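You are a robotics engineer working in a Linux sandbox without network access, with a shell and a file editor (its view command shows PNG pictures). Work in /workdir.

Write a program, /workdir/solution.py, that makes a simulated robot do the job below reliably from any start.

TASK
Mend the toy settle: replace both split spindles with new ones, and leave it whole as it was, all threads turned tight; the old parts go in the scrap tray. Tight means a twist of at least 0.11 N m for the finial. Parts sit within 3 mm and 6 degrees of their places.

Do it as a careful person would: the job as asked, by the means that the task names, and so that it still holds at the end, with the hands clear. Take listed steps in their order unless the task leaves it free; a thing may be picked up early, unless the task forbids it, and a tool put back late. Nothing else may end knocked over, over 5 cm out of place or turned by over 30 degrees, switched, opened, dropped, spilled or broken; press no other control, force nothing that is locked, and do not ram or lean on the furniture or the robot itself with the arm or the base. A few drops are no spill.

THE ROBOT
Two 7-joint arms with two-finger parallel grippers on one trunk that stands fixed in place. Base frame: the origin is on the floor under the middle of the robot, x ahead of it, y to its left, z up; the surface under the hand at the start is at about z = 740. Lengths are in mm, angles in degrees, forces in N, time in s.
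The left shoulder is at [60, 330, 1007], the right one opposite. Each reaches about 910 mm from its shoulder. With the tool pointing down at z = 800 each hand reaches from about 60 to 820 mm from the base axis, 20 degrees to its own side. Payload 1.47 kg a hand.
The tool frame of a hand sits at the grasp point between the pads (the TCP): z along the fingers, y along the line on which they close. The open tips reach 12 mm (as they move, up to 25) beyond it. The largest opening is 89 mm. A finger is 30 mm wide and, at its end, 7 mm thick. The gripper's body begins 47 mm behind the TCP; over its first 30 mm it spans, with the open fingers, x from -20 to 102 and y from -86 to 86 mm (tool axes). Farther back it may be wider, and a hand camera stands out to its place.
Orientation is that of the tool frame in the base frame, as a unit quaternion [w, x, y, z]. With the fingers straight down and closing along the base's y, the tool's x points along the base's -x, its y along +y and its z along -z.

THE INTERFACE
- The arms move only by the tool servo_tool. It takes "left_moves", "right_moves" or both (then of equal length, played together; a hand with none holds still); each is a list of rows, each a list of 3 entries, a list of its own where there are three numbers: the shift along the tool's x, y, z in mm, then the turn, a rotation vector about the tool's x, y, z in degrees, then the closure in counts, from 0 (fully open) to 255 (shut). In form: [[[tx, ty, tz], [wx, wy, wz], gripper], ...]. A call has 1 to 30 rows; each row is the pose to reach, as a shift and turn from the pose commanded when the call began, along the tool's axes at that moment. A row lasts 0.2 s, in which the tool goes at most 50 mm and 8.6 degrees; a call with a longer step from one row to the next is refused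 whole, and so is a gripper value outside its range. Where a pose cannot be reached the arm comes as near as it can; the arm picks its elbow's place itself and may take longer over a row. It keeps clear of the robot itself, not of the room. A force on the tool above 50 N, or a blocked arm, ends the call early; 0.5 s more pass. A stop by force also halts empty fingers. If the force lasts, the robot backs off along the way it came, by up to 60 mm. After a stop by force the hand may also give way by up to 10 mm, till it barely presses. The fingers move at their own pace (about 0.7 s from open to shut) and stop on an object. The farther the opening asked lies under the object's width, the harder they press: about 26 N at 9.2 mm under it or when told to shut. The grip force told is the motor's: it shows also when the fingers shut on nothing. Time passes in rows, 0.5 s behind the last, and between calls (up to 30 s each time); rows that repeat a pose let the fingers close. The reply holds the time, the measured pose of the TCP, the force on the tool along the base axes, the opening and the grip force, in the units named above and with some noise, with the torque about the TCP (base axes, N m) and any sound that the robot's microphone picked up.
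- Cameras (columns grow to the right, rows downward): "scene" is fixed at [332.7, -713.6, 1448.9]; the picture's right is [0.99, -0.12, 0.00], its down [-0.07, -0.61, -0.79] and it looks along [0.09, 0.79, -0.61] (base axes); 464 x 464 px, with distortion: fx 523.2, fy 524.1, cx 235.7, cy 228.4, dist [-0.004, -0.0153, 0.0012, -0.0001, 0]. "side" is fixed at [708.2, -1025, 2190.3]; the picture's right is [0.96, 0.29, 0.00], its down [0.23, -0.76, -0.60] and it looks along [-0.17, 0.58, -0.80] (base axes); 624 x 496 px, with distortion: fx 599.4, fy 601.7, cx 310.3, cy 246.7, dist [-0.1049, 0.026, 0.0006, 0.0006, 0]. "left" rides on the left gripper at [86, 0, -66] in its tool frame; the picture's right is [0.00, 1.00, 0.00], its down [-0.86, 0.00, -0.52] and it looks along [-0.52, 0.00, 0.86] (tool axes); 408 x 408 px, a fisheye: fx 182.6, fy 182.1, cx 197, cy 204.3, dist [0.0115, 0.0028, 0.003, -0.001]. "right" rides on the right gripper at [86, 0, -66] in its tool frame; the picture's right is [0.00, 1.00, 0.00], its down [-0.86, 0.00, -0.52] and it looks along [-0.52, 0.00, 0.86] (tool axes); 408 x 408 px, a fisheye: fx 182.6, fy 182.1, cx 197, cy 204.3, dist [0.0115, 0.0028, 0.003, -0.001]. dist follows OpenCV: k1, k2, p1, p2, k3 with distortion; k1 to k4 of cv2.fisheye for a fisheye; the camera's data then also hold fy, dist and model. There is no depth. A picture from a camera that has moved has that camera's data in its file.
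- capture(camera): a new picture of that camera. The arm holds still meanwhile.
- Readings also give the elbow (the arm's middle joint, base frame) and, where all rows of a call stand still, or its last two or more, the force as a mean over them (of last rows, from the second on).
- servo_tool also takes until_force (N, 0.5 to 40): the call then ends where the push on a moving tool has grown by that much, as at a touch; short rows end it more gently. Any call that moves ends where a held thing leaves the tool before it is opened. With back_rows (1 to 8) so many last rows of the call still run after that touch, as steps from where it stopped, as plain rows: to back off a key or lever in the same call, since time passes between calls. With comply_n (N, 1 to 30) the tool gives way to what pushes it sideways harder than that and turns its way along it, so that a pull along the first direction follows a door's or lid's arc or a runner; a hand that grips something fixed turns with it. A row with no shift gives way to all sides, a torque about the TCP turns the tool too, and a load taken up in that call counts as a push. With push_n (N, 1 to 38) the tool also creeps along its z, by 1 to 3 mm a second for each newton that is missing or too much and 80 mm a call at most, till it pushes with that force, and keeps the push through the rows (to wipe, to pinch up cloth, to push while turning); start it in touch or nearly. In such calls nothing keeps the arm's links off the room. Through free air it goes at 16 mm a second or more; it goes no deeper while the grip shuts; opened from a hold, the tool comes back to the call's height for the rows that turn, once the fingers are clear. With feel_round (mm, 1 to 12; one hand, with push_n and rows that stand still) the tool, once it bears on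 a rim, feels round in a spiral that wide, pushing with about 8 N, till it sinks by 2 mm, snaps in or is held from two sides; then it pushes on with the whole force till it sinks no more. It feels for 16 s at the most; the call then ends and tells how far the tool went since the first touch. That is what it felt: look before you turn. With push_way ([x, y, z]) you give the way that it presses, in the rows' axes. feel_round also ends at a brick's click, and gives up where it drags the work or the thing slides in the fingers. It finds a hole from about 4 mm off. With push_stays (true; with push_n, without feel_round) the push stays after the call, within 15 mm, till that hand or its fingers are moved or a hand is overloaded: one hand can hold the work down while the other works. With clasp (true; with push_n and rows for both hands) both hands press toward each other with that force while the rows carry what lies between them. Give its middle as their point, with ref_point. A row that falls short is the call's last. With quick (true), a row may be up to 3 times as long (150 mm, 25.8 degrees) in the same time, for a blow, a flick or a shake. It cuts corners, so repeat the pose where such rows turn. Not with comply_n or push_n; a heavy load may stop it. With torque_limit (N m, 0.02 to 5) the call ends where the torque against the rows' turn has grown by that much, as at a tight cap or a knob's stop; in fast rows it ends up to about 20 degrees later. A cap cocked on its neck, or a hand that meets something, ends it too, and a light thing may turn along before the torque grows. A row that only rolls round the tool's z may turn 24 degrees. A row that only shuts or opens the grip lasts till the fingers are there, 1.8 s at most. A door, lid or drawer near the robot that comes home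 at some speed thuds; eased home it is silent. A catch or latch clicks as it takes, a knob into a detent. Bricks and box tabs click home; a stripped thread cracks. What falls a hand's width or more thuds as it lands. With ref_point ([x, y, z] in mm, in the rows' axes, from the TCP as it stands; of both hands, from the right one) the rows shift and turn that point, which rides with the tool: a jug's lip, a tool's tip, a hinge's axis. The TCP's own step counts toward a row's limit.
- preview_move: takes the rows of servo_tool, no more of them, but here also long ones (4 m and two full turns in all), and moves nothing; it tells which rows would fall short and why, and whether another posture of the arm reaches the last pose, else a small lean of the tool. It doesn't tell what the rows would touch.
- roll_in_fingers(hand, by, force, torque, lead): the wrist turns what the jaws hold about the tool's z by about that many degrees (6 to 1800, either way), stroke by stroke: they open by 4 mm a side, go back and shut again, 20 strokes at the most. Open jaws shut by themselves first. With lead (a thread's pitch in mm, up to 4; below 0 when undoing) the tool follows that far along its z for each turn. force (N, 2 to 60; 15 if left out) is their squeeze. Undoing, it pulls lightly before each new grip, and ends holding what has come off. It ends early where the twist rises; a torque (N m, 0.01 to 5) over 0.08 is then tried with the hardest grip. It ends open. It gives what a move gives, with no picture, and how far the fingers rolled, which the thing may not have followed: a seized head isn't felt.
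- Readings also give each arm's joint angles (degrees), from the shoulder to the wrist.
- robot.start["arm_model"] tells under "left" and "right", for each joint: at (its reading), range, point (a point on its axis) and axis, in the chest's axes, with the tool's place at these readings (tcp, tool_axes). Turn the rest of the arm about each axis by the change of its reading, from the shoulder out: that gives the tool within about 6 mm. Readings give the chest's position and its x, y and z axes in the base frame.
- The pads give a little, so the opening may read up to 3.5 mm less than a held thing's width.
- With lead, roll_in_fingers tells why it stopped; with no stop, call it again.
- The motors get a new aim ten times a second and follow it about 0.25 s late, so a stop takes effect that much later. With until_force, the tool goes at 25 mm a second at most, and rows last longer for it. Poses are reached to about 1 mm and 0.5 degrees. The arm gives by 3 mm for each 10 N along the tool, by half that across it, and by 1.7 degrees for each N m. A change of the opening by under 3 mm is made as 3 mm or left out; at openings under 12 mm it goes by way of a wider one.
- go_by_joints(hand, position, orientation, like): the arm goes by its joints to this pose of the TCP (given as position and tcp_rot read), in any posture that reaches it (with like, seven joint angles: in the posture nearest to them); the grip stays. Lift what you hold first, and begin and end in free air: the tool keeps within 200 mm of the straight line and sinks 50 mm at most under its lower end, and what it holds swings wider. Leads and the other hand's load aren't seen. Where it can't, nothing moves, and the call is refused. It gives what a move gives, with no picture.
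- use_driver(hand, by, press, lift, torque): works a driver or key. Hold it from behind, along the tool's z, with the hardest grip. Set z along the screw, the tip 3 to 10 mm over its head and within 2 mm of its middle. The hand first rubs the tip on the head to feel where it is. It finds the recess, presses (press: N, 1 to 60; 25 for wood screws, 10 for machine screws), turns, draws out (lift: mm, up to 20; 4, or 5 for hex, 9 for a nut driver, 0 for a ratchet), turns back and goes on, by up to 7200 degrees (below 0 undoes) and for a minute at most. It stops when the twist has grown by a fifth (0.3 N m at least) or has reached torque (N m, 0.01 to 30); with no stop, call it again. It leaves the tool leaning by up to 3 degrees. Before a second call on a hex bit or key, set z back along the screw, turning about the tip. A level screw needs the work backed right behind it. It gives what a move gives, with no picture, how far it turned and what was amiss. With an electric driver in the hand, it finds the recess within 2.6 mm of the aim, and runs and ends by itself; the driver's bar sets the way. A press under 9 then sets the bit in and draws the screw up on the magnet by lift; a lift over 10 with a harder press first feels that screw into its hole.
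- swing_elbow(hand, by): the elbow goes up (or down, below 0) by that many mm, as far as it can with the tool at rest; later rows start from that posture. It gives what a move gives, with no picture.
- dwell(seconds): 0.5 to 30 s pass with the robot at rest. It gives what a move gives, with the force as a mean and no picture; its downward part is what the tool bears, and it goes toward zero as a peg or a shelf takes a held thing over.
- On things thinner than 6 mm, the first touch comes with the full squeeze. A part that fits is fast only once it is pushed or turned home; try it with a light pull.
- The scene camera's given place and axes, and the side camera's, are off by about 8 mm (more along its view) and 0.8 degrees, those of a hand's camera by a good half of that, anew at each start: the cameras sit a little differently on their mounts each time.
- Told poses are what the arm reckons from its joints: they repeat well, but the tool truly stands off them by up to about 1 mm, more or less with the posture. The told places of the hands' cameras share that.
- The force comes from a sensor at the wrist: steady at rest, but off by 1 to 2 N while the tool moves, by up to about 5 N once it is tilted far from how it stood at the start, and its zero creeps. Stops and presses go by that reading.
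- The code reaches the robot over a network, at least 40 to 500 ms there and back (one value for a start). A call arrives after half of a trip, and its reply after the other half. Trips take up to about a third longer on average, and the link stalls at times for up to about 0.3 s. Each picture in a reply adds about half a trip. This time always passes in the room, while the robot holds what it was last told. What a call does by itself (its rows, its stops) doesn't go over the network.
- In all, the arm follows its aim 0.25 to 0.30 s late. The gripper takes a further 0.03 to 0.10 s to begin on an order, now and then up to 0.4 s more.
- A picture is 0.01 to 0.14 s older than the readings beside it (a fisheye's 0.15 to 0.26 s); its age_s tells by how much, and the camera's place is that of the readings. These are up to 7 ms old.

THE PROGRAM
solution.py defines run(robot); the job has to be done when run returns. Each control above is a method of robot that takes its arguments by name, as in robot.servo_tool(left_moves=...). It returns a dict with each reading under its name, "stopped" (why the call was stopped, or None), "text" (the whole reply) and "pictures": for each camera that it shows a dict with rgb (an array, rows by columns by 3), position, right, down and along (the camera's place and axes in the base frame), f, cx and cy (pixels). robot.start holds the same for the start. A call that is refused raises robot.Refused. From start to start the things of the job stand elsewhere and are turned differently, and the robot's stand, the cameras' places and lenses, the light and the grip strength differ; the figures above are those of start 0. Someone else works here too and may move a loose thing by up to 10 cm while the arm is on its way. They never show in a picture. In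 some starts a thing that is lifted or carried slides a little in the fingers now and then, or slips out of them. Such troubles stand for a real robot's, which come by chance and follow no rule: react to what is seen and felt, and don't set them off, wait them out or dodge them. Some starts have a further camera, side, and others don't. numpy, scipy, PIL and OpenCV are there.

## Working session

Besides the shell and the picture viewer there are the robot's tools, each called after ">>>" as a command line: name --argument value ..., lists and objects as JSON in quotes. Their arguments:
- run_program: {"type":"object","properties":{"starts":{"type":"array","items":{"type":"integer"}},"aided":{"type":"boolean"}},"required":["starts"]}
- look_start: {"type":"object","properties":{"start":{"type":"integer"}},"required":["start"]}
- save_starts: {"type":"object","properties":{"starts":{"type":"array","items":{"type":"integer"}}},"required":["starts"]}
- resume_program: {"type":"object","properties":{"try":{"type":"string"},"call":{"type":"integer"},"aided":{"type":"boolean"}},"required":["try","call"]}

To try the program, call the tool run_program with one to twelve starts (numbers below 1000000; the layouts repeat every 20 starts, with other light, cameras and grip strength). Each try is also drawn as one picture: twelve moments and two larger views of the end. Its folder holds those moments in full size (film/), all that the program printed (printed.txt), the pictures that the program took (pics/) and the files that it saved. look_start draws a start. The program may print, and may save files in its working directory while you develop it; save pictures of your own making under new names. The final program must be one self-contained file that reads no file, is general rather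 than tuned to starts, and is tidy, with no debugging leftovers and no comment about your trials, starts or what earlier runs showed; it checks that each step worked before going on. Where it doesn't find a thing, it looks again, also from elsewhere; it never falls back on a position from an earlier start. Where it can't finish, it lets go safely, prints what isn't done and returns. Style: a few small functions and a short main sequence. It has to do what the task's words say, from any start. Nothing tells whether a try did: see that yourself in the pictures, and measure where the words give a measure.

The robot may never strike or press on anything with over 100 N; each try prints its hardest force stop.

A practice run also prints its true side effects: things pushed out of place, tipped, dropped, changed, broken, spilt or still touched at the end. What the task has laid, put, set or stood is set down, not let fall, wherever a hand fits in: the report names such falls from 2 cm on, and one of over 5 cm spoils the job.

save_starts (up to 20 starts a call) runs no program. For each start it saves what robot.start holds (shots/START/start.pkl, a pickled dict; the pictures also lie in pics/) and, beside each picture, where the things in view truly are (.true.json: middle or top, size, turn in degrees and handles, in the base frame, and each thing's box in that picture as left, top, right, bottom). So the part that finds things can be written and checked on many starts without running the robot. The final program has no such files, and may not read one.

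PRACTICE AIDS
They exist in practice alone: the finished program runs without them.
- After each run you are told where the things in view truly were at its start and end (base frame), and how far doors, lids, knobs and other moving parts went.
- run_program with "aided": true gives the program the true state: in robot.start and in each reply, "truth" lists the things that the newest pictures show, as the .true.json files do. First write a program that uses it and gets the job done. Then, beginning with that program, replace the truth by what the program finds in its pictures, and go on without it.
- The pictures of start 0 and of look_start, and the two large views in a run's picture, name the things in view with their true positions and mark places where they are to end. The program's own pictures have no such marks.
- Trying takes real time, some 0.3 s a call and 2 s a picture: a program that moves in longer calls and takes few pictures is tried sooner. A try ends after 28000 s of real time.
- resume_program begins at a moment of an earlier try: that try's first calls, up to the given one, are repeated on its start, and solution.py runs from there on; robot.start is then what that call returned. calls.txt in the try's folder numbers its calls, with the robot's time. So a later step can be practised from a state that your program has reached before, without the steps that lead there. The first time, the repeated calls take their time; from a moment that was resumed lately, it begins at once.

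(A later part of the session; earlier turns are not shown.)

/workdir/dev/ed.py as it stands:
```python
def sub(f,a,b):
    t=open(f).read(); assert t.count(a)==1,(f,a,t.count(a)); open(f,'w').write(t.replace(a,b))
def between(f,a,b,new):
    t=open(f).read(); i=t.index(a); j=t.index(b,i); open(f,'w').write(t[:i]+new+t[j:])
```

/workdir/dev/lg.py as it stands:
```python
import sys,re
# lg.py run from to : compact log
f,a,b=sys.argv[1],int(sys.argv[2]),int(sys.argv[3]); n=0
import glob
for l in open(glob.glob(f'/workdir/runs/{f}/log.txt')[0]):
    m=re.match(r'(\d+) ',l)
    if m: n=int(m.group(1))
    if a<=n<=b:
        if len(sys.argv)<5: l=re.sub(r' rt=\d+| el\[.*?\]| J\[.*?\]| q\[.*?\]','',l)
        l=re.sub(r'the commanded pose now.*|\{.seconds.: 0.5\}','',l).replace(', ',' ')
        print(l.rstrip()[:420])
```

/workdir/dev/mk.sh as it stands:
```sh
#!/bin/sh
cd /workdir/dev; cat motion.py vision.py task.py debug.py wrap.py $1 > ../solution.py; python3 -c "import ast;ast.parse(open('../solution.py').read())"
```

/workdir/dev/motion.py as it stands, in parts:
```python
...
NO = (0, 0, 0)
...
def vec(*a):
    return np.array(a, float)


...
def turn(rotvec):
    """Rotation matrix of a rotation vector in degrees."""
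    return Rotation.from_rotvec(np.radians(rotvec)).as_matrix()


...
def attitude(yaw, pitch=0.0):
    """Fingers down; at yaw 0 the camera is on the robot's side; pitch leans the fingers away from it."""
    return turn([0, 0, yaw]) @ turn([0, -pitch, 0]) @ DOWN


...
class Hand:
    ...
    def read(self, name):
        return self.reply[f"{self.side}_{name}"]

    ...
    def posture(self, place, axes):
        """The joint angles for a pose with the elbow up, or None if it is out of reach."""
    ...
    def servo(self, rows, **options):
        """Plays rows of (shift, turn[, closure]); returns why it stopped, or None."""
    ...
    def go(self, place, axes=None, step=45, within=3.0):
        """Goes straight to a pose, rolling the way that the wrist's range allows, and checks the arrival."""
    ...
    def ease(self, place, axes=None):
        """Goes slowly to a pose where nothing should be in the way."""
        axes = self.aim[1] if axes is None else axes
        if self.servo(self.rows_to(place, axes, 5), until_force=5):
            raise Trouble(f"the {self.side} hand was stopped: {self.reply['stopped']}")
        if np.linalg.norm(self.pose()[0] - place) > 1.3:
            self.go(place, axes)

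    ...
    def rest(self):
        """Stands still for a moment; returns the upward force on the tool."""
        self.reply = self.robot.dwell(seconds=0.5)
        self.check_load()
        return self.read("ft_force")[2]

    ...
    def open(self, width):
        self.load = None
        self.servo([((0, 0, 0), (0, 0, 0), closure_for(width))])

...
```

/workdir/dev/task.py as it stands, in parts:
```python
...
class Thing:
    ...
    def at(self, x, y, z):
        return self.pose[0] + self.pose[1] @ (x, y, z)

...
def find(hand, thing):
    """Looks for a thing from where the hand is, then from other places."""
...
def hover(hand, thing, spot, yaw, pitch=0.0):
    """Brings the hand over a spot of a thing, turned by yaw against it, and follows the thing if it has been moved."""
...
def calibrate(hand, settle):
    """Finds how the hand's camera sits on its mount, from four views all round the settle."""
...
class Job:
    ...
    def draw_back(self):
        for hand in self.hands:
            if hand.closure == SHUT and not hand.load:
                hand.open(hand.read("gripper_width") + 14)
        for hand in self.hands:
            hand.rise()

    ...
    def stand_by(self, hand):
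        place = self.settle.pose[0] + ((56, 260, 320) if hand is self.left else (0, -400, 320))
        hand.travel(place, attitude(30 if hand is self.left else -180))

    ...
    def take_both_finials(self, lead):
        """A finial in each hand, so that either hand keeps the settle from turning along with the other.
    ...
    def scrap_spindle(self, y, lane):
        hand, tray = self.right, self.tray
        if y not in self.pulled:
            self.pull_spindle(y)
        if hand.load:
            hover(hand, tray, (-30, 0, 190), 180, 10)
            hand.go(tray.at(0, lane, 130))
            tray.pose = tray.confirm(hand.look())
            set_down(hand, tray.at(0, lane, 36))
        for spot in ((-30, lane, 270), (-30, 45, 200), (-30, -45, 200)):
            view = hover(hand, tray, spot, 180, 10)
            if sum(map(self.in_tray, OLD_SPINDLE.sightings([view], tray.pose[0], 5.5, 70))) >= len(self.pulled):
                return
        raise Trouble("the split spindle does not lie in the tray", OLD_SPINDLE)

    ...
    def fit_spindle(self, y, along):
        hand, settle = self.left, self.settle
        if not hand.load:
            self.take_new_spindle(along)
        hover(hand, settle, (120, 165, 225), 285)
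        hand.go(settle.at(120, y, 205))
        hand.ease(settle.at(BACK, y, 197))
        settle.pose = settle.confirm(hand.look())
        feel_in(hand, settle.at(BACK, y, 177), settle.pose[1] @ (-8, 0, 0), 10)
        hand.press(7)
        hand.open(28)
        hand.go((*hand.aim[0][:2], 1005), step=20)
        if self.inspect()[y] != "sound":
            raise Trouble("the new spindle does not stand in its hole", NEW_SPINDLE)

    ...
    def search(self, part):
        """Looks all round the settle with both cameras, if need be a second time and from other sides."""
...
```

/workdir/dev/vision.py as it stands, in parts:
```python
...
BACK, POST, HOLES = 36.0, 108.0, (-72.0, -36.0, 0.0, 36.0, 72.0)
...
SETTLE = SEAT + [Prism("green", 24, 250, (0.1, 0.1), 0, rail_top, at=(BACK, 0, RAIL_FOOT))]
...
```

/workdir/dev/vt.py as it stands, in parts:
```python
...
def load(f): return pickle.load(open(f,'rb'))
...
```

```bash
cd /workdir/dev; cat tq.py; ls ../runs | cut -d_ -f1 | uniq -c | tr '\n' ' '; python3 lg.py 030_start105 440 480 1 | grep -v "^      " | sed 's/ el\[.*//' | cut -c1-170
```

```text
import sys,re,glob,numpy as np
from scipy.spatial.transform import Rotation as R
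for f in sorted(glob.glob(f'/workdir/runs/{sys.argv[1]}/log.txt')):
    on=False; out=''; sy=None; fy=None
    for l in open(f):
        m=re.match(r'(\d+) (\w+) (.*?) t=([\d.]+) rt=\d+ l \[(.*?)\] q\[(.*?)\] F\[(.*?)\] T\[(.*?)\] w([\d.]+)',l)
        if m:
            q=eval(m[6]); M=R.from_quat([*q[1:],q[0]]).as_matrix(); yaw=np.degrees(np.arctan2(M[1,0],M[0,0])); T=eval(m[8]); w=float(m[9]); pos=eval(m[5])
            if 'torque grew' in l: on=True; out=f'{f[14:25]} {m[1]} stop T{T[2]} |'; y0=None
            elif on:
                if w>44: on=False; print(out)
                else:
                    if y0 is None: y0=yaw
                    out+=f' {(y0-yaw+180)%360-180:.0f}:{T[2]}'
        elif l.startswith('      T') and on:
            s=re.search(r'toy se \[.*?\] (-?\d+)',l)
            fi=[x for x in re.findall(r'finial \[(.*?)\] (-?\d+)',l) if np.hypot(*(np.array(eval(x[0]))-pos)[:2])<8]
            out+='('+(f's{s[1]} ' if s else '')+(f'f{fi[0][1]}' if fi else '')+')' if s or fi else ''
      1 002       1 003       1 004       1 005       1 006       1 007       1 008       1 009       2 010       6 011       1 012       1 013       1 014      12 015      12 016       1 017      12 018      12 019      12 020      12 021      12 022       4 023       4 024      12 025      12 026      12 027      12 028       6 029      12 030 440 servo  t=946.6 rt=1237 l [444.2 148.6 1009.8] q[0.0 0.831 -0.557 -0.001] F[0.7 -0.1 0.2] T[0.02 0.11 -0.01] w40.0/0.1
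441 servo  t=948.0 rt=1238 l [445.0 148.6 1055.0] q[0.0 0.831 -0.557 -0.001] F[0.4 0.0 0.1] T[0.01 0.08 0.0] w40.0/0.1
442 go_by {'position': [444.9510480651644 148.52459005629217 1055.0] 'orientation': [0.0 0.5318361140540002 0.8468472989789484 0.0] 'like': [25.229216834456697 -10.512258
443 servo  t=954.1 rt=1244 l [445.2 148.8 1005.0] q[0.001 0.531 0.848 0.001] F[0.6 -0.2 0.1] T[0.03 0.1 0.0] w40.0/0.1
444 dwell  t=955.5 rt=1245 l [445.0 148.9 1005.0] q[0.001 0.531 0.848 0.001] F[0.7 0.1 0.0] T[-0.02 0.11 0.01] w40.0/0.0
445 capture left snap_060_take_both_finials.hover.find
446 servo {'until_force': 5} t=959.0 rt=1249 l [444.6 149.5 963.0] q[0.001 0.531 0.848 0.001] F[0.6 -0.2 0.4] T[0.03 0.11 0.01] w40.0/0.0
447 dwell  t=960.5 rt=1251 l [444.6 149.2 963.0] q[0.001 0.531 0.848 0.001] F[0.8 -0.1 0.2] T[0.01 0.13 0.01] w40.0/0.2
448 capture left snap_061_attempt.tighten_finials.take_both_finials
449 servo  t=962.4 rt=1254 r [411.9 -360.8 1060.4] q[-0.001 1.0 -0.003 0.001] F[-0.3 -0.5 -0.4] T[0.06 -0.08 -0.03] w40.4/0.1
450 go_by {'position': [448.07125316472747 -67.05404923839893 1055.0] 'orientation': [0.0 0.8474001215356078 -0.5309548323741269 0.0] 'like': [34.15802822894197 -2.135312
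451 servo  t=967.0 rt=1258 r [447.7 -67.0 1005.8] q[0.001 0.848 -0.531 -0.003] F[-0.5 -0.4 -0.1] T[0.06 -0.1 -0.03] w40.4/0.1
452 dwell  t=968.5 rt=1259 r [447.6 -67.0 1005.4] q[0.001 0.848 -0.531 -0.003] F[-0.4 -0.5 -0.4] T[0.08 -0.08 -0.03] w40.4/0.1
453 capture right snap_062_take_both_finials.hover.find
454 servo {'until_force': 5} t=972.0 rt=1264 r [448.7 -67.1 962.5] q[0.001 0.848 -0.531 -0.003] F[-0.6 -0.3 -0.3] T[0.05 -0.12 -0.03] w40.4/0.0
455 dwell  t=973.3 rt=1265 r [448.6 -67.1 962.6] q[0.001 0.848 -0.531 -0.003] F[-0.6 -0.3 -0.2] T[0.05 -0.12 -0.03] w40.4/0.0
456 capture right snap_063_attempt.tighten_finials.take_both_finials
457 servo  t=975.4 rt=1268 l [444.5 149.2 963.0] q[-0.001 0.534 0.846 -0.002] F[1.9 0.2 0.2] T[0.02 0.19 -0.02] w24.8/22.8
458 servo  t=976.8 rt=1270 r [448.7 -67.0 962.6] q[0.0 0.848 -0.531 -0.003] F[-0.5 -0.3 -0.2] T[0.05 -0.14 -0.02] w24.8/22.9
459 servo  t=978.2 rt=1273 l [444.5 149.2 963.0] q[-0.002 0.562 0.827 -0.002] F[1.3 0.1 0.0] T[0.04 0.15 0.03] w24.8/22.9
460 servo  t=979.5 rt=1275 l [444.6 149.2 963.0] q[-0.001 0.59 0.807 -0.002] F[0.9 -0.5 -0.1] T[0.1 0.1 0.04] w24.8/22.8
461 servo  t=980.9 rt=1277 l [444.6 149.3 963.0] q[-0.002 0.618 0.786 -0.002] F[1.2 -0.1 0.0] T[0.02 0.16 0.05] w24.8/23.3
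462 servo  t=982.3 rt=1279 l [444.7 149.3 962.9] q[-0.002 0.644 0.765 -0.002] F[0.9 -0.7 0.0] T[0.11 0.13 0.07] w24.8/22.4
463 servo  t=983.7 rt=1282 l [444.7 149.3 962.9] q[-0.002 0.671 0.741 -0.002] F[0.3 -0.4 0.6] T[0.04 0.16 0.07] w24.4/23.0
464 servo  t=985.0 rt=1284 l [444.8 149.4 962.9] q[-0.002 0.695 0.719 -0.001] F[0.7 -0.3 0.3] T[0.03 0.12 0.15] w24.4/22.7
465 servo  t=986.3 rt=1288 l [444.9 149.6 962.9] q[-0.002 0.721 0.693 -0.001] F[0.5 -0.3 0.3] T[0.1 0.1 0.11] w24.4/23.3
466 servo  t=987.6 rt=1292 l [444.5 149.6 962.9] q[-0.002 0.744 0.668 0.0] F[2.5 0.6 0.1] T[0.11 0.03 0.2] w24.4/23.6
467 servo  t=989.0 rt=1295 l [444.2 149.4 962.9] q[-0.003 0.767 0.642 0.0] F[2.4 -1.1 0.2] T[0.12 0.14 0.2] w24.4/22.4
468 servo  t=990.3 rt=1298 r [448.6 -66.9 962.6] q[0.0 0.828 -0.561 -0.003] F[-0.2 0.0 -0.3] T[0.05 0.0 -0.02] w24.8/22.7
469 servo  t=991.8 rt=1301 r [448.7 -66.9 962.6] q[0.0 0.809 -0.588 -0.003] F[-0.2 -0.4 -0.4] T[0.07 -0.09 0.02] w24.8/23.0
470 servo  t=993.1 rt=1304 r [448.7 -66.9 962.6] q[0.0 0.788 -0.615 -0.003] F[0.0 -0.3 -0.2] T[0.01 -0.04 0.06] w24.8/23.5
471 servo  t=994.4 rt=1307 r [448.7 -66.9 962.6] q[0.0 0.765 -0.644 -0.004] F[-0.5 -0.8 0.1] T[0.03 -0.06 0.11] w24.8/23.0
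472 servo  t=995.8 rt=1310 r [448.7 -66.8 962.6] q[0.0 0.745 -0.667 -0.004] F[-0.3 -0.2 -0.3] T[0.04 -0.07 0.14] w24.8/23.0
473 servo  t=997.1 rt=1313 r [448.7 -66.7 962.6] q[0.001 0.719 -0.695 -0.001] F[-1.1 1.4 -0.4] T[0.1 -0.08 0.05] w24.8/23.3
474 servo  t=998.4 rt=1316 r [448.8 -67.3 962.6] q[-0.001 -0.694 0.72 0.001] F[-0.5 0.0 -0.5] T[0.01 -0.03 0.03] w24.4/22.6
475 servo  t=999.8 rt=1318 r [448.8 -67.3 962.6] q[0.0 -0.67 0.742 0.001] F[-0.1 -0.1 -0.8] T[0.05 -0.11 0.08] w24.4/22.8
476 servo  t=1001.1 rt=1321 r [448.8 -67.2 962.6] q[0.0 -0.643 0.766 0.001] F[0.2 -0.5 -0.6] T[0.07 -0.08 0.13] w24.4/23.1
477 servo  t=1002.4 rt=1324 r [448.8 -67.1 962.6] q[0.001 -0.617 0.787 0.001] F[0.0 -0.2 -0.5] T[0.1 -0.03 0.11] w24.4/22.7
478 servo  t=1003.8 rt=1327 r [448.7 -67.1 962.6] q[0.001 -0.591 0.807 0.0] F[-0.4 -0.8 -0.1] T[0.12 -0.04 0.13] w24.4/22.9
479 servo  t=1005.1 rt=1330 r [448.7 -67.1 962.5] q[0.001 -0.56 0.829 0.001] F[0.3 -0.1 -0.4] T[-0.01 -0.07 0.13] w24.8/23.1
480 servo  t=1006.5 rt=1333 l [444.3 149.5 962.9] q[0.001 0.768 0.64 -0.001] F[0.6 -0.1 0.3] T[0.01 0.1 0.0] w38.0/0.1
```

```bash
cd /workdir/dev; cat > x8.py <<'EOF'

CALLS,SECS=700,1500
def _run(robot):
    job=Job(robot); L,R=job.hands; settle=job.settle
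    find(L,settle); job.stand_by(L); calibrate(R,settle); job.stand_by(R); calibrate(L,settle)
    free=job.take_both_finials(25)
    def fy(h):
        T=[t for t in robot.truth if t['name']=='finial' and np.linalg.norm(vec(*t['centre'][:2])-h.aim[0][:2])<10]
        S=[t for t in robot.truth if t['name']=='crest rail']
        return (T[0]['yaw']-(S[0]['yaw'] if S else -90)) if T else 999
    def sweep(h,f,step,n):
        out=[]
        for i in range(n):
            h.servo([(NO,(0,0,step))]*2); a=h.read('ft_torque')[2]-f
            h.servo([(NO,NO)]*4); b=h.read('ft_torque')[2]-f
            h.rest(); c=h.read('ft_torque')[2]-f
            out.append('%d:%.0f/%.0f/%.0f'%(fy(h),a*100,b*100,c*100))
        print(h.side,step,' '.join(out))
    sweep(L,free[0],4,12); sweep(L,free[0],-4,18); sweep(L,free[0],4,18); sweep(L,free[0],-2,4)
    sweep(R,free[1],-4,10); sweep(R,free[1],4,24)
    print([l for l in R.reply['text'].split('\n') if 'torque' in l or 'mean' in l])
    job.draw_back()
EOF
sh mk.sh x8.py
```

```text
(no output)
```

>>> run_program --starts '[105,106]' --aided true

```text
start 105: the program ran to its end; ended at 477 s after 320 calls; force stops 0; side effects: none; picture: runs/031_start105/film.png
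truly, at the start (base frame, mm): toy settle seat middle [410.0, 40.0, 841.0], turned -90.0 degrees; cream spindle middle [446.0, 112.0, 867.0], turned -90.0 degrees; cream spindle middle [528.0, 280.0, 805.0], turned -93.0 degrees; cream spindle middle [446.0, 40.0, 867.0], turned -90.0 degrees; cream spindle middle [446.0, 4.0, 867.0], turned -90.0 degrees; cream spindle middle [525.0, 230.0, 805.0], turned -93.0 degrees; crest rail middle [446.0, 40.0, 928.0], turned -90.0 degrees; finial middle [446.0, 148.0, 950.0], turned -90.0 degrees; finial middle [446.0, -68.0, 950.0], turned -90.0 degrees; split spindle middle [446.0, 76.0, 867.0], turned -90.0 degrees; split spindle middle [446.0, -32.0, 867.0], turned -90.0 degrees; scrap top [491.0, -232.0, 745.0], turned -88.0 degrees; stubby wax brush middle [315.0, -300.0, 783.0], turned -90.0 degrees; brown wax pot middle [355.0, -360.0, 766.0], turned -90.0 degrees; scrap tray middle [491.0, -232.0, 755.0], turned -88.0 degrees
truly, at the end (base frame, mm): toy settle seat middle [410.0, 40.0, 841.0], turned -90.0 degrees; cream spindle middle [446.0, 112.0, 867.0], turned -90.0 degrees; cream spindle middle [528.0, 280.0, 805.0], turned -93.0 degrees; cream spindle middle [446.0, 40.0, 867.0], turned -90.0 degrees; cream spindle middle [446.0, 4.0, 867.0], turned -90.0 degrees; cream spindle middle [525.0, 230.0, 805.0], turned -93.0 degrees; crest rail middle [446.0, 40.0, 928.0], turned -90.0 degrees; finial middle [446.0, 148.0, 950.0], turned -110.0 degrees; finial middle [445.0, -68.0, 950.0], turned -112.0 degrees; split spindle middle [446.0, 76.0, 867.0], turned -90.0 degrees; split spindle middle [445.0, -32.0, 867.0], turned -90.0 degrees; scrap top [491.0, -232.0, 745.0], turned -88.0 degrees; spindle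 block middle [527.0, 255.0, 753.0], turned -93.0 degrees; scrap tray middle [491.0, -232.0, 755.0], turned -88.0 degrees; stubby wax brush middle [315.0, -300.0, 783.0], turned -90.0 degrees; leaflet middle [767.0, 156.0, 873.0], turned -93.0 degrees
left 4 -4:5/3/3 -8:7/1/3 -12:8/4/0 -16:13/9/2 -17:9/5/0 -17:10/3/3 -17:13/7/-4 -17:20/5/1 -19:22/6/4 -21:21/2/1 -22:13/10/8 -22:16/9/7
left -4 -21:-14/-4/-3 -21:-7/-3/1 -21:-16/-4/-4 -21:-14/-5/-2 -17:-17/-6/-4 -13:-7/-3/-2 -9:-9/-3/-2 -5:-9/-3/-3 -1:-3/-3/-2 3:-3/-1/-2 7:-4/-1/-2 11:-3/-2/-2 15:-2/1/-2 19:-1/-1/-1 23:0/1/0 27:-2/-1/-1 31:0/1/0 36:1/1/0
left 4 32:-1/-3/-3 27:-1/-2/-2 23:-1/-1/-2 19:-1/-2/-3 15:1/-1/-2 12:0/-2/-2 7:2/0/0 4:2/1/1 0:4/1/1 -4:4/1/0 -8:5/2/0 -12:14/2/0 -14:14/3/0 -17:16/6/1 -19:21/5/4 -21:21/8/6 -21:13/9/2 -21:15/6/2
left -2 -21:-19/-6/-8 -21:-14/-3/-2 -20:-11/-9/-3 -20:-8/0/-6
right -4 4:-3/-2/-1 8:-5/-3/-2 12:-3/-2/-2 16:-1/-1/-1 20:-2/-1/-1 24:-1/-1/0 28:-2/-1/-1 32:-2/0/0 36:-1/0/-3 40:-2/-1/-1
right 4 36:-1/-2/-2 32:-1/-2/-2 28:-2/-4/-2 24:-1/-1/-1 20:-1/-2/-1 16:-2/-1/-2 12:1/1/1 8:-1/-1/0 4:3/1/1 0:3/1/2 -4:4/1/1 -8:5/0/1 -12:14/8/1 -16:12/8/1 -17:13/3/5 -17:9/4/2 -17:8/1/-4 -17:19/2/4 -19:18/2/5 -21:17/4/6 -21:16/6/4 -22:13/7/-1 -22:13/-2/6 -22:3/-3/-6
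['left_mean force: [0.86, -0.31, 0.34]', 'left_ft_torque: [-0.11, -0.12, 0.03]', 'right_mean force: [0.16, -0.69, 0.13]', 'right_ft_torque: [0.13, 0.13, -0.06]']
t 476.7 calls 320 real 916

start 106: the program ran to its end; ended at 384 s after 320 calls; force stops 0; side effects: none; picture: runs/031_start106/film.png
truly, at the start (base frame, mm): toy settle seat middle [410.0, 90.0, 841.0], turned -90.0 degrees; cream spindle middle [446.0, 162.0, 867.0], turned -90.0 degrees; cream spindle middle [497.0, 344.0, 805.0], turned -88.0 degrees; cream spindle middle [446.0, 90.0, 867.0], turned -90.0 degrees; cream spindle middle [446.0, 54.0, 867.0], turned -90.0 degrees; cream spindle middle [498.0, 294.0, 805.0], turned -88.0 degrees; crest rail middle [446.0, 90.0, 928.0], turned -90.0 degrees; finial middle [446.0, 198.0, 950.0], turned -90.0 degrees; finial middle [446.0, -18.0, 950.0], turned -90.0 degrees; split spindle middle [446.0, 126.0, 867.0], turned -90.0 degrees; split spindle middle [446.0, 18.0, 867.0], turned -90.0 degrees; scrap top [532.0, -157.0, 745.0], turned -77.0 degrees; stubby wax brush middle [315.0, -250.0, 783.0], turned -90.0 degrees; brown wax pot middle [355.0, -310.0, 766.0], turned -90.0 degrees
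truly, at the end (base frame, mm): toy settle seat middle [411.0, 90.0, 841.0], turned -90.0 degrees; cream spindle middle [447.0, 162.0, 867.0], turned -90.0 degrees; cream spindle middle [497.0, 344.0, 805.0], turned -88.0 degrees; cream spindle middle [447.0, 90.0, 867.0], turned -90.0 degrees; cream spindle middle [447.0, 54.0, 867.0], turned -90.0 degrees; cream spindle middle [498.0, 294.0, 805.0], turned -88.0 degrees; crest rail middle [447.0, 90.0, 928.0], turned -90.0 degrees; finial middle [447.0, 198.0, 950.0], turned -115.0 degrees; finial middle [446.0, -18.0, 950.0], turned -115.0 degrees; split spindle middle [447.0, 126.0, 867.0], turned -90.0 degrees; split spindle middle [446.0, 18.0, 867.0], turned -90.0 degrees; scrap top [532.0, -157.0, 745.0], turned -77.0 degrees; spindle block middle [498.0, 319.0, 753.0], turned -88.0 degrees; scrap tray middle [532.0, -157.0, 755.0], turned -77.0 degrees; stubby wax brush middle [315.0, -250.0, 783.0], turned -90.0 degrees; leaflet middle [757.0, 67.0, 873.0], turned -96.0 degrees
left 4 -4:5/3/2 -8:5/1/2 -12:8/8/0 -16:9/7/6 -20:18/7/7 -21:12/3/3 -21:10/3/2 -21:11/3/3 -21:20/7/3 -23:22/10/5 -25:22/12/8 -26:21/13/3
left -4 -25:-18/-8/0 -25:-16/-6/-4 -25:-16/-9/-6 -21:-20/-1/-5 -17:-19/-6/0 -13:-17/-2/-7 -9:-8/-2/-5 -5:-5/-2/-2 -1:-4/-2/-2 3:-3/-2/-3 7:-4/-3/-3 11:-2/-1/-1 15:1/0/-2 19:1/1/1 23:0/-1/-1 27:0/0/0 31:0/1/0 35:0/1/1
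left 4 31:0/-2/-2 28:-2/-2/-3 23:-1/-2/-2 20:0/0/0 15:-1/-3/-2 12:0/-1/-1 8:1/-1/-2 3:2/1/0 -1:5/2/2 -5:7/1/1 -8:6/0/2 -12:5/4/0 -15:12/3/2 -18:20/7/3 -21:19/11/1 -23:17/8/8 -25:23/10/3 -26:23/6/8
left -2 -25:-17/-4/0 -25:-10/-8/-2 -25:-9/-7/1 -25:-11/-6/0
right -4 3:-3/-1/0 8:1/0/1 12:0/0/0 16:-1/1/2 19:2/3/2 24:3/2/2 28:1/1/0 31:0/1/-1 35:0/2/1 40:1/2/3
right 4 36:1/0/1 32:1/0/-1 28:0/0/2 23:0/0/0 20:0/0/2 15:0/0/0 12:1/2/1 8:3/2/3 4:3/2/3 -1:3/1/1 -4:4/3/4 -8:7/4/3 -12:6/3/6 -16:14/9/5 -20:19/3/10 -20:13/9/0 -21:14/8/6 -21:6/-9/9 -21:17/20/-3 -23:17/6/10 -25:28/17/12 -25:27/-3/17 -26:20/16/12 -26:16/-3/10
['left_mean force: [0.38, 0.58, -0.34]', 'left_ft_torque: [0.08, 0.07, 0.11]', 'right_mean force: [-0.03, 0.79, 0.06]', 'right_ft_torque: [-0.12, -0.02, 0.1]']
t 383.6 calls 320 real 772
```

```bash
cd /workdir/dev; export OMP_NUM_THREADS=1; cat o1.py; python3 - <<'EOF'
import json,glob
for s in range(20):
    T=[]
    for f in glob.glob(f'/workdir/shots/{s}/**/*.true.json',recursive=True):
        d=json.load(open(f)); T+=d if isinstance(d,list) else d.get('things',[])
    def g(n):
        return sorted({(tuple(t.get('centre',t.get('top',[0,0]))[:2]),t.get('yaw')) for t in T if t['name']==n})
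    print(s,g('toy settle seat'),g('split spindle'),g('spindle block'),g('scrap tray'))
EOF
```

```text
exec(open('vt.py').read()); exec(open('task.py').read())
class Rb: 
    start=load('../shots/1/start.pkl'); Refused=KeyError
job=Job(Rb)
for sx,sy in ((410,140),):
  job.settle.pose=(vec(sx,sy,740),np.eye(3)); job.parked={(-33,92),(-33,-92)}
  for part,x,y,yaw,rest in ((RAIL,-55,-33,0,1),(RAIL,-62,-15,0,1),(RAIL,-69,-15,0,2),(RAIL,-70,-30,0,0),(RAIL,-76,-30,0,0),(RAIL,-80,-30,0,0),(RAIL,-87,-30,0,0),(RAIL,-97,-30,0,0),(RAIL,-110,-30,0,0),(RAIL,-125,-30,0,0),(RAIL,-95,-30,0,1),(RAIL,-116,-30,0,1),(RAIL,-145,-100,0,1),(NEW_SPINDLE,79,-27,-8,0),(NEW_SPINDLE,-150,92,0,0),(OLD_SPINDLE,-70,0,0,0),(OLD_SPINDLE,0,-180,90,0)):
    pose=compose((job.settle.at(x,y,0),turn([0,0,yaw])),part.rests[rest]); out=[]
    try:
        w=job.best_way(part,pose); rel=compose(inverse(part.lying(pose)),w[1]); lean,yw=lean_and_yaw(rel[1]); out=f'{w[0].side} {w[2]:.0f} {w[3].round(0)} {w[4]} {rel[0].round(0)} lean {lean.round(0)} yaw {yw:.0f}'
    except Trouble: pass
    print(sx,sy,part.name,x,y,rest,out)
0 [((410.0, 40.0), -90.0)] [((446.0, -32.0), -90.0), ((446.0, 76.0), -90.0)] [((490.0, 270.0), -90.0)] [((517.0, -221.0), -75.0)]
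1 [((410.0, 40.0), -90.0)] [((446.0, -32.0), -90.0), ((446.0, 76.0), -90.0)] [] []
2 [((410.0, 40.0), -90.0)] [((446.0, -32.0), -90.0), ((446.0, 76.0), -90.0)] [] [((540.0, -211.0), -98.0)]
3 [((410.0, 40.0), -90.0)] [((446.0, -32.0), -90.0), ((446.0, 76.0), -90.0)] [((525.0, 256.0), -84.0)] []
4 [((460.0, 40.0), -90.0)] [((496.0, -32.0), -90.0), ((496.0, 76.0), -90.0)] [] []
5 [((410.0, 40.0), -90.0)] [((446.0, -32.0), -90.0), ((446.0, 76.0), -90.0)] [((527.0, 255.0), -93.0)] []
6 [((410.0, 90.0), -90.0)] [((446.0, 18.0), -90.0), ((446.0, 126.0), -90.0)] [] []
7 [((460.0, 40.0), -90.0)] [((496.0, -32.0), -90.0), ((496.0, 76.0), -90.0)] [] []
8 [((510.0, 40.0), -90.0)] [((546.0, -32.0), -90.0), ((546.0, 76.0), -90.0)] [] []
9 [((410.0, 40.0), -90.0)] [((446.0, -32.0), -90.0), ((446.0, 76.0), -90.0)] [((490.0, 270.0), -90.0)] []
10 [((410.0, 40.0), -90.0)] [((446.0, -32.0), -90.0), ((446.0, 76.0), -90.0)] [] []
11 [((410.0, 140.0), -90.0)] [((446.0, 68.0), -90.0), ((446.0, 176.0), -90.0)] [] []
12 [((410.0, 40.0), -90.0)] [((446.0, -32.0), -90.0), ((446.0, 76.0), -90.0)] [((507.0, 272.0), -95.0)] [((519.0, -217.0), -68.0)]
13 [((410.0, 140.0), -90.0)] [((446.0, 68.0), -90.0), ((446.0, 176.0), -90.0)] [] [((563.0, -140.0), -101.0)]
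14 [((410.0, 40.0), -90.0)] [((446.0, -32.0), -90.0), ((446.0, 76.0), -90.0)] [((524.0, 247.0), -86.0)] []
15 [((410.0, 40.0), -90.0)] [((446.0, -32.0), -90.0), ((446.0, 76.0), -90.0)] [((529.0, 243.0), -84.0)] []
16 [((410.0, 40.0), -90.0)] [((446.0, -32.0), -90.0), ((446.0, 76.0), -90.0)] [((523.0, 268.0), -89.0)] []
17 [((460.0, 140.0), -90.0)] [((496.0, 68.0), -90.0), ((496.0, 176.0), -90.0)] [] []
18 [((410.0, 90.0), -90.0)] [((446.0, 18.0), -90.0), ((446.0, 126.0), -90.0)] [((513.0, 321.0), -91.0)] []
19 [((410.0, 40.0), -90.0)] [((446.0, -32.0), -90.0), ((446.0, 76.0), -90.0)] [((519.0, 268.0), -83.0)] []
```

```bash
cd /workdir/dev; export OMP_NUM_THREADS=1; cat > rc.py <<'EOF'
exec(open('vt.py').read()); exec(open('task.py').read())
import re
class Rb: 
    start=load('../shots/1/start.pkl'); Refused=KeyError
job=Job(Rb); P=[]; tag=''; seen=set()
for l in open('../runs/030_start104/log.txt'):
    m=re.match(r'\d+ capture \w+ snap_\d+_(.*)',l)
    if m: tag=m[1]
    m=re.match(r'(\d+) (\w+) (.*?) t=([\d.]+) rt=\d+ ([lr]) \[(.*?)\] q\[(.*?)\]',l)
    if m:
        p=vec(*eval(m[6])); q=eval(m[7]); M=Rotation.from_quat([*q[1:],q[0]]).as_matrix()
        key=(m[5],*np.round(p/25),*np.round(M[:,2]*4))
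        if key not in seen: seen.add(key); P.append((int(m[1]),m[5],p,M,tag))
print(len(P))
for sx,sy in ((460,40),(510,140),(510,90),(560,40),(410,190),(560,140),(360,40),(410,-10)):
    bad=[]
    for n,h,p,M,tag in P:
        hand=job.left if h=='l' else job.right
        q=p+(sx-460,sy-40,0)
        if hand.posture(q,M) is None and hand.posture(q,M@turn([0,0,25])) is None and hand.posture(q,M@turn([0,0,-25])) is None: bad.append(f'{n}{h}{(p-(460,40,740)).round(0).tolist()}:{tag[-22:]}')
    print(sx,sy,bad)
EOF
timeout 550 python3 rc.py
```

```text
100
460 40 []
510 140 ['239r[157.0, -268.0, 269.0]:.attempt.scrap_spindle', '243r[127.0, -263.0, 320.0]:rap_spindle.hover.find']
510 90 []
560 40 ['75l[36.0, -108.0, 315.0]:ials.take_both_finials', '208r[154.0, -300.0, 271.0]:.attempt.scrap_spindle', '213r[124.0, -297.0, 316.0]:rap_spindle.hover.find', '239r[157.0, -268.0, 269.0]:.attempt.scrap_spindle', '240r[127.0, -263.0, 270.0]:.attempt.scrap_spindle', '241r[128.0, -263.0, 270.0]:.attempt.scrap_spindle', '243r[127.0, -263.0, 320.0]:rap_spindle.hover.find', '269l[119.0, -74.0, 204.0]:fit_spindle.hover.find']
410 190 []
560 140 ['5r[10.0, -18.0, 314.0]:survey.find', '6r[9.0, -18.0, 281.0]:survey.find', '208r[154.0, -300.0, 271.0]:.attempt.scrap_spindle', '209r[124.0, -296.0, 270.0]:.attempt.scrap_spindle', '213r[124.0, -297.0, 316.0]:rap_spindle.hover.find', '232r[158.0, -268.0, 129.0]:rap_spindle.hover.find', '236r[157.0, -268.0, 61.0]:.attempt.scrap_spindle', '237r[157.0, -268.0, 38.0]:.attempt.scrap_spindle', '239r[157.0, -268.0, 269.0]:.attempt.scrap_spindle', '240r[127.0, -263.0, 270.0]:.attempt.scrap_spindle', '241r[128.0, -263.0, 270.0]:.attempt.scrap_spindle', '243r[127.0, -263.0, 320.0]:rap_spindle.hover.find']
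360 40 []
410 -10 []
```

```bash
cd /workdir/dev; export OMP_NUM_THREADS=1; cat > rc2.py <<'EOF'
exec(open('vt.py').read()); exec(open('task.py').read())
class Rb: 
    start=load('../shots/1/start.pkl'); Refused=KeyError
job=Job(Rb)
for h,yaw,pitch in ((job.left,285,0),(job.right,190,10),(job.right,190,0),(job.right,190,-10)):
    out=[]
    for z in (40,130,170,205,240,270,315):
        lo,hi=400,900
        while hi-lo>4:
            d=(lo+hi)/2
            p=h.shoulder+d*vec(np.cos(.3),-h.sign*np.sin(.3),0); p[2]=740+z
            if h.posture(p,attitude(yaw,pitch)) is None: hi=d
            else: lo=d
        out.append((z,round(lo)))
    print(h.side,yaw,pitch,out)
EOF
timeout 550 python3 rc2.py; python3 lg.py 030_start108 205 250 | cut -c1-200 | grep -v "^   " | cut -c1-170 | grep -v dwell
```

```text
left 285 0 [(40, 724), (130, 716), (170, 709), (205, 697), (240, 685), (270, 673), (315, 654)]
right 190 10 [(40, 681), (130, 670), (170, 662), (205, 650), (240, 638), (270, 627), (315, 603)]
right 190 0 [(40, 724), (130, 716), (170, 709), (205, 697), (240, 685), (270, 673), (315, 654)]
right 190 -10 [(40, 767), (130, 759), (170, 752), (205, 744), (240, 732), (270, 724), (315, 705)]
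205 servo  t=397.2 r [671.6 -244.7 801.6] F[0.2 0.5 -0.2] T[-0.06 0.02 -0.01] w14.8/24.7
206 servo {'until_force': 3.0} t=401.0 r [671.3 -244.4 778.0] F[-0.3 0.2 0.3] T[-0.06 0.01 0.01] w14.8/24.6 stopped in row 15 (right hand): the force on the tool changed 
207 servo  t=402.2 r [671.3 -244.4 777.9] F[-0.2 0.4 -0.4] T[-0.04 -0.03 -0.01] w26.5/0.1
208 servo  t=404.8 r [671.9 -244.4 1010.4] F[-0.8 0.1 0.3] T[-0.01 -0.12 -0.02] w26.5/0.0
209 servo  t=406.0 r [642.4 -237.2 1009.8] F[-0.1 -0.1 -0.3] T[0.03 -0.02 -0.02] w26.5/0.1
211 capture right snap_030_scrap_spindle.hover.find
212 servo  t=408.9 r [642.6 -237.3 1009.5] F[0.0 -0.2 -0.5] T[0.03 0.01 -0.02] w26.5/0.1
213 servo  t=410.2 r [642.6 -237.2 1054.1] F[-0.3 0.4 -0.6] T[-0.04 -0.05 -0.02] w26.5/0.1
214 go_by {'position': [480.2899770919782 74.42544053561754 1055.0] 'orientation': [-0.0006609158997515124 0.9848006199670106 0.0037482403265570335 0.1736469199186074] 'l
215 servo  t=415.0 r [479.8 75.1 1000.7] F[0.6 0.5 -0.2] T[-0.07 0.08 -0.05] w26.5/0.0
217 capture right snap_031_pull_spindle.hover.find
218 servo  t=418.1 r [478.8 75.1 1055.0] F[0.4 0.0 0.0] T[0.0 0.07 -0.02] w26.5/0.2
219 go_by {'position': [493.7627860545981 74.0003115628595 1055.0] 'orientation': [-0.002508409444076216 0.857157134555767 0.004174694371110316 0.515031966473068] 'like':
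220 servo  t=422.1 r [494.4 74.5 915.1] F[0.4 0.8 0.7] T[-0.07 0.17 -0.13] w26.5/0.0
222 capture right snap_032_attempt.scrap_spindle.pull_spindle
223 servo {'until_force': 5} t=427.1 r [537.2 74.4 877.2] F[0.1 0.7 0.7] T[-0.07 0.15 -0.13] w26.5/0.2
224 servo  t=428.5 r [537.0 74.4 877.1] F[0.0 0.5 0.6] T[-0.06 0.14 -0.1] w14.8/24.6
225 servo {'until_force': 5} t=430.3 r [536.8 74.1 899.7] F[0.9 0.3 0.3] T[-0.04 0.16 -0.07] w14.8/24.6
226 servo  t=432.9 r [498.2 74.3 945.2] F[0.7 0.3 0.2] T[-0.04 0.14 -0.06] w14.8/24.6
227 servo  t=437.4 r [492.0 -150.9 910.1] F[0.2 1.1 -0.2] T[-0.12 0.06 -0.04] w14.8/25.2
228 servo  t=438.9 r [492.0 -151.7 930.5] F[0.4 0.2 0.1] T[-0.02 0.07 -0.03] w14.8/24.8
229 servo  t=442.1 r [645.9 -222.4 929.8] F[0.5 0.2 -0.3] T[-0.01 0.06 -0.01] w14.8/24.7
231 capture right snap_033_scrap_spindle.hover.find
232 servo  t=445.9 r [678.6 -212.9 870.5] F[0.0 0.2 0.2] T[-0.01 -0.01 -0.01] w14.8/24.9
234 capture right snap_034_scrap_spindles.attempt.scrap_spindle
235 servo  t=449.1 r [678.5 -212.9 870.8] F[0.1 0.0 0.2] T[0.01 -0.01 -0.02] w14.8/25.0
236 servo  t=451.1 r [679.1 -212.8 800.2] F[-0.1 0.1 -0.5] T[0.0 -0.02 -0.01] w14.8/25.1
237 servo {'until_force': 3.0} t=455.0 r [678.9 -212.7 776.4] F[-0.4 -0.1 0.7] T[0.0 0.0 0.0] w14.8/24.6 stopped in row 15 (right hand): the force on the tool changed by 
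238 servo  t=456.2 r [678.9 -212.7 776.3] F[-0.2 0.3 -0.1] T[-0.02 -0.04 -0.01] w26.5/0.1
239 servo  t=459.4 r [678.5 -212.3 1008.5] F[0.2 0.2 0.0] T[0.0 0.01 -0.02] w26.5/0.1
240 servo  t=460.5 r [649.1 -206.6 1009.1] F[0.1 0.0 -0.2] T[0.02 -0.01 -0.01] w26.5/0.1
242 capture right snap_035_scrap_spindle.hover.find
243 servo  t=463.7 r [649.4 -205.5 1060.2] F[0.1 0.1 -0.3] T[0.0 0.02 -0.02] w26.5/0.0
244 go_by {'position': [511.0894964058032 -361.83261649915244 1060.0] 'orientation': [0.0 1.0 6.123233995736766e-17 0.0] 'like': [-4.04610814708363 -5.316779920390883 1.8
245 servo  t=468.0 r [510.9 -362.2 1060.0] F[0.4 0.3 0.1] T[-0.03 0.05 -0.02] w26.5/0.0
246 servo  t=469.2 l [567.2 299.0 1060.4] F[0.4 0.3 -0.2] T[-0.04 0.06 -0.01] w35.6/0.1
247 go_by {'position': [568.7489155284047 278.7404314227713 1055.0] 'orientation': [0.0 0.6048903101745399 0.7963088048344994 0.0] 'like': [5.772796082789523 6.3159202449
248 servo  t=476.4 l [568.7 278.6 1040.5] F[0.1 0.5 -0.3] T[-0.07 0.01 0.0] w35.6/0.1
250 capture left snap_036_fit_spindle.take_new_spindle.find
```

```bash
cd /workdir/dev; export OMP_NUM_THREADS=1; cat > ed2.py <<'EOF'
exec(open('ed.py').read())
sub('task.py','''view = hover(hand, tray, spot, 180, 10)''','''view = hover(hand, tray, spot, 180)''')
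sub('task.py','''        hand.go(settle.at(120, y, 205))
        hand.ease(settle.at(BACK, y, 197))
''','''        axes = hand.aim[1]
        hand.go(settle.at(120, y, 205), within=20)
        hand.ease(settle.at(BACK, y, 197), axes)
''')
EOF
python3 ed2.py; cat slips2.py; grep -h "seen " ../runs/02[3-8]_start*/printed.txt | grep -v "not all" | grep "spindle" | cut -c1-75 | sort | head -80; grep -l "not to be found" ../runs/0[23]*/printed.txt
```

```text
import sys,re,glob,pickle,numpy as np
for f in sorted(glob.glob('/workdir/runs/0[12]*/log.txt')):
    t=open(f).read()
    if not re.search(r'!!!.*slipped(?!.*injected)',t) and not f.endswith('021_start50/log.txt'): continue
    fs=sorted(glob.glob(f[:-7]+'snap*'))[-3:]; T={}
    for g in fs:
        for x in pickle.load(open(g,'rb'))['truth'] or []:
            if 'centre' in x: T[(x['name'],tuple(np.round(np.array(x['centre'])/5)))]=x
    T=list(T.values()); s=[x for x in T if x['name']=='toy settle seat']
    if not s: print(f,'no seat'); continue
    s=np.array(s[0]['centre'][:2]+[740])
    print(f[14:-8],re.findall(r'!!!.*slipped.* in (.*)',t)[:1],[(x['name'][:6],(np.array(x['centre'])-s).astype(int).tolist(),int(x['yaw']),x['tilt']) for x in T if x['name']=='crest rail' or x['name'] in('finial','split spindle','cream spindle') and x['tilt']>10])
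   seen new spindle [ 109. -145.    7.] yaw -5 slope -0 up -0.00 ('cream sp
   seen new spindle [ 111. -123.    7.] yaw -6 slope 0 up 0.00 ('cream spin
   seen new spindle [ 79. -26.   7.] yaw -8 slope 0 up 0.00 ('cream spindle
   seen new spindle [ 79. -26.   7.] yaw -8 slope 0 up 0.00 ('cream spindle
   seen new spindle [ 79. -27.   7.] yaw -8 slope 0 up 0.00 ('cream spindle
   seen new spindle [ 79. -27.   7.] yaw -8 slope 0 up 0.00 ('cream spindle
   seen new spindle [ 79. -27.   7.] yaw -8 slope 0 up 0.00 ('cream spindle
   seen new spindle [-148.  120.    7.] yaw 0 slope 0 up 0.00 ('cream spind
   seen new spindle [-151.  121.    7.] yaw -1 slope -0 up -0.00 ('cream sp
   seen new spindle [109.  59.   7.] yaw -8 slope 0 up 0.00 ('cream spindle
   seen new spindle [110.  47.   7.] yaw -7 slope -0 up -0.00 ('cream spind
   seen new spindle [115.  -3.   7.] yaw 4 slope 0 up 0.00 ('cream spindle'
   seen new spindle [122.  13.   7.] yaw 2 slope 0 up 0.00 ('cream spindle'
   seen new spindle [125.  -7.   7.] yaw 5 slope -0 up -0.00 ('cream spindl
   seen new spindle [127.  60.   7.] yaw 6 slope 0 up 0.00 ('cream spindle'
   seen new spindle [127. -26.   7.] yaw 6 slope 0 up 0.00 [-0.3  0.1  0.6]
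   seen split spindle [   1. -209.    7.] yaw -89 slope 0 up 0.00 ('split s
   seen split spindle [   2. -179.    7.] yaw -89 slope -0 up -0.00 ('split
   seen split spindle [  13. -214.    7.] yaw -90 slope -0 up -0.00 ('split
   seen split spindle [  61. -268.   28.] yaw -65 slope -20 up -0.35 [-0.3 
   seen split spindle [  63. -152.    7.] yaw -91 slope 0 up 0.00 ('split s
   seen split spindle [  83. -111.    7.] yaw 13 slope 0 up 0.00 ('split sp
   seen split spindle [  86. -113.    7.] yaw 14 slope 0 up 0.00 ('split sp
   seen split spindle [  98. -266.   30.] yaw -105 slope -20 up -0.34 ('spl
   seen split spindle [  98. -266.   30.] yaw -106 slope -18 up -0.30 ('spl
   seen split spindle [  98. -266.   30.] yaw -106 slope -20 up -0.34 ('spl
   seen split spindle [  99. -266.   30.] yaw -105 slope -20 up -0.34 ('spl
   seen split spindle [ -16. -191.    7.] yaw -89 slope -0 up -0.00 ('split
   seen split spindle [ 102. -266.   28.] yaw -103 slope -19 up -0.33 ('spl
   seen split spindle [-104.   86.    7.] yaw 31 slope 0 up 0.00 ('split sp
   seen split spindle [-147.   92.    7.] yaw 0 slope -0 up -0.00 [-0.4  0.
   seen split spindle [-147.  120.    7.] yaw -0 slope -0 up -0.00 ('split 
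   seen split spindle [-149.  118.    7.] yaw 1 slope -0 up -0.00 ('split s
   seen split spindle [-149.  121.    7.] yaw -0 slope -0 up -0.00 ('split 
   seen split spindle [-150.  125.    7.] yaw 1 slope -0 up -0.00 ('split s
   seen split spindle [-155.  121.    7.] yaw -0 slope 0 up 0.00 ('split sp
../runs/023_start0/printed.txt
../runs/026_start13/printed.txt
../runs/027_start8/printed.txt
```

```bash
cd /workdir/dev; export OMP_NUM_THREADS=1; cat > sl3.py <<'EOF'
import re,glob,numpy as np
for f in sorted(glob.glob('/workdir/runs/0[123]*/log.txt')):
    L=open(f).read().split('\n'); out=[]; seat=None; pos=None
    for l in L:
        m=re.search(r'fit \w+ SETTLE \[(.*?)\].*mount',l)
        if m: seat=np.array(eval(m[1]))
        m=re.search(r' [lr] \[(.*?)\] q',l)
        if m: pos=np.array(eval(m[1]))
        m=re.search(r'!!! TROUBLE the (.*?) slipped',l)
        if m and seat is not None and 'injected' not in l: out.append((m[1],(pos-seat).round().astype(int).tolist()))
    tops={m for l in L for m in re.findall(r'finial \[\d+, -?\d+, (\d+)\] -?\d+ (\d\d+)',l) if int(m[1])>45}
    if out or tops: print(f[14:-8],out,'TOPPLED' if tops else '',sorted(tops)[:2], 'inj' if any('injected' in l for l in L) else '')
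EOF
python3 sl3.py; ls -d ../runs/0{15,16,18,19,20,21,22,25,26,27,28,30}_* | wc -l; for r in 023_start0 026_start13 027_start8; do grep "not to be found" ../runs/$r/printed.txt | head -1; done
```

```text
011_start4 [] TOPPLED [('752', '93')] 
022_start1 [] TOPPLED [('756', '180'), ('759', '164')] inj
022_start2 [] TOPPLED [('755', '144')] inj
022_start3 [] TOPPLED [('752', '90'), ('753', '90')] inj
022_start8 [] TOPPLED [('13', '86'), ('13', '90')] inj
023_start5 [('new spindle', [-138, -1, 255])]  [] inj
023_start8 [('new spindle', [-149, 1, 256])]  [] inj
025_start19 [('rail', [-138, -52, 84])]  [] 
025_start53 [('rail', [-139, -53, 84])]  [] 
025_start8 [] TOPPLED [('752', '90'), ('756', '65')] 
026_start1 [('split spindle', [92, -140, 48])]  [] inj
026_start11 [] TOPPLED [('841', '79')] inj
026_start7 [('new spindle', [80, 34, 201])]  [] inj
027_start1 [] TOPPLED [('841', '79')] inj
027_start13 [('rail', [-139, -52, 84]), ('rail', [-185, -28, 87])]  [] inj
027_start6 [('rail', [-171, 14, 93])]  [] inj
028_start15 [('rail', [-143, -130, 100]), ('rail', [-140, -54, 82])]  [] inj
028_start6 [('rail', [-143, -128, 78])]  [] inj
030_start100 [('new spindle', [118, -75, 205]), ('new spindle', [-149, 111, 97])]  [] 
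030_start109 [('rail', [-143, -94, 84])]  [] 
030_start110 [('rail', [-116, -44, 111])]  [] 
144
   (trouble t=318.5 call 200: the new spindle is not to be found in retrieve.search)
   (trouble t=416.1 call 249: the rail is not to be found in attempt.retrieve.search)
   (trouble t=413.4 call 251: the rail is not to be found in attempt.retrieve.search)
```

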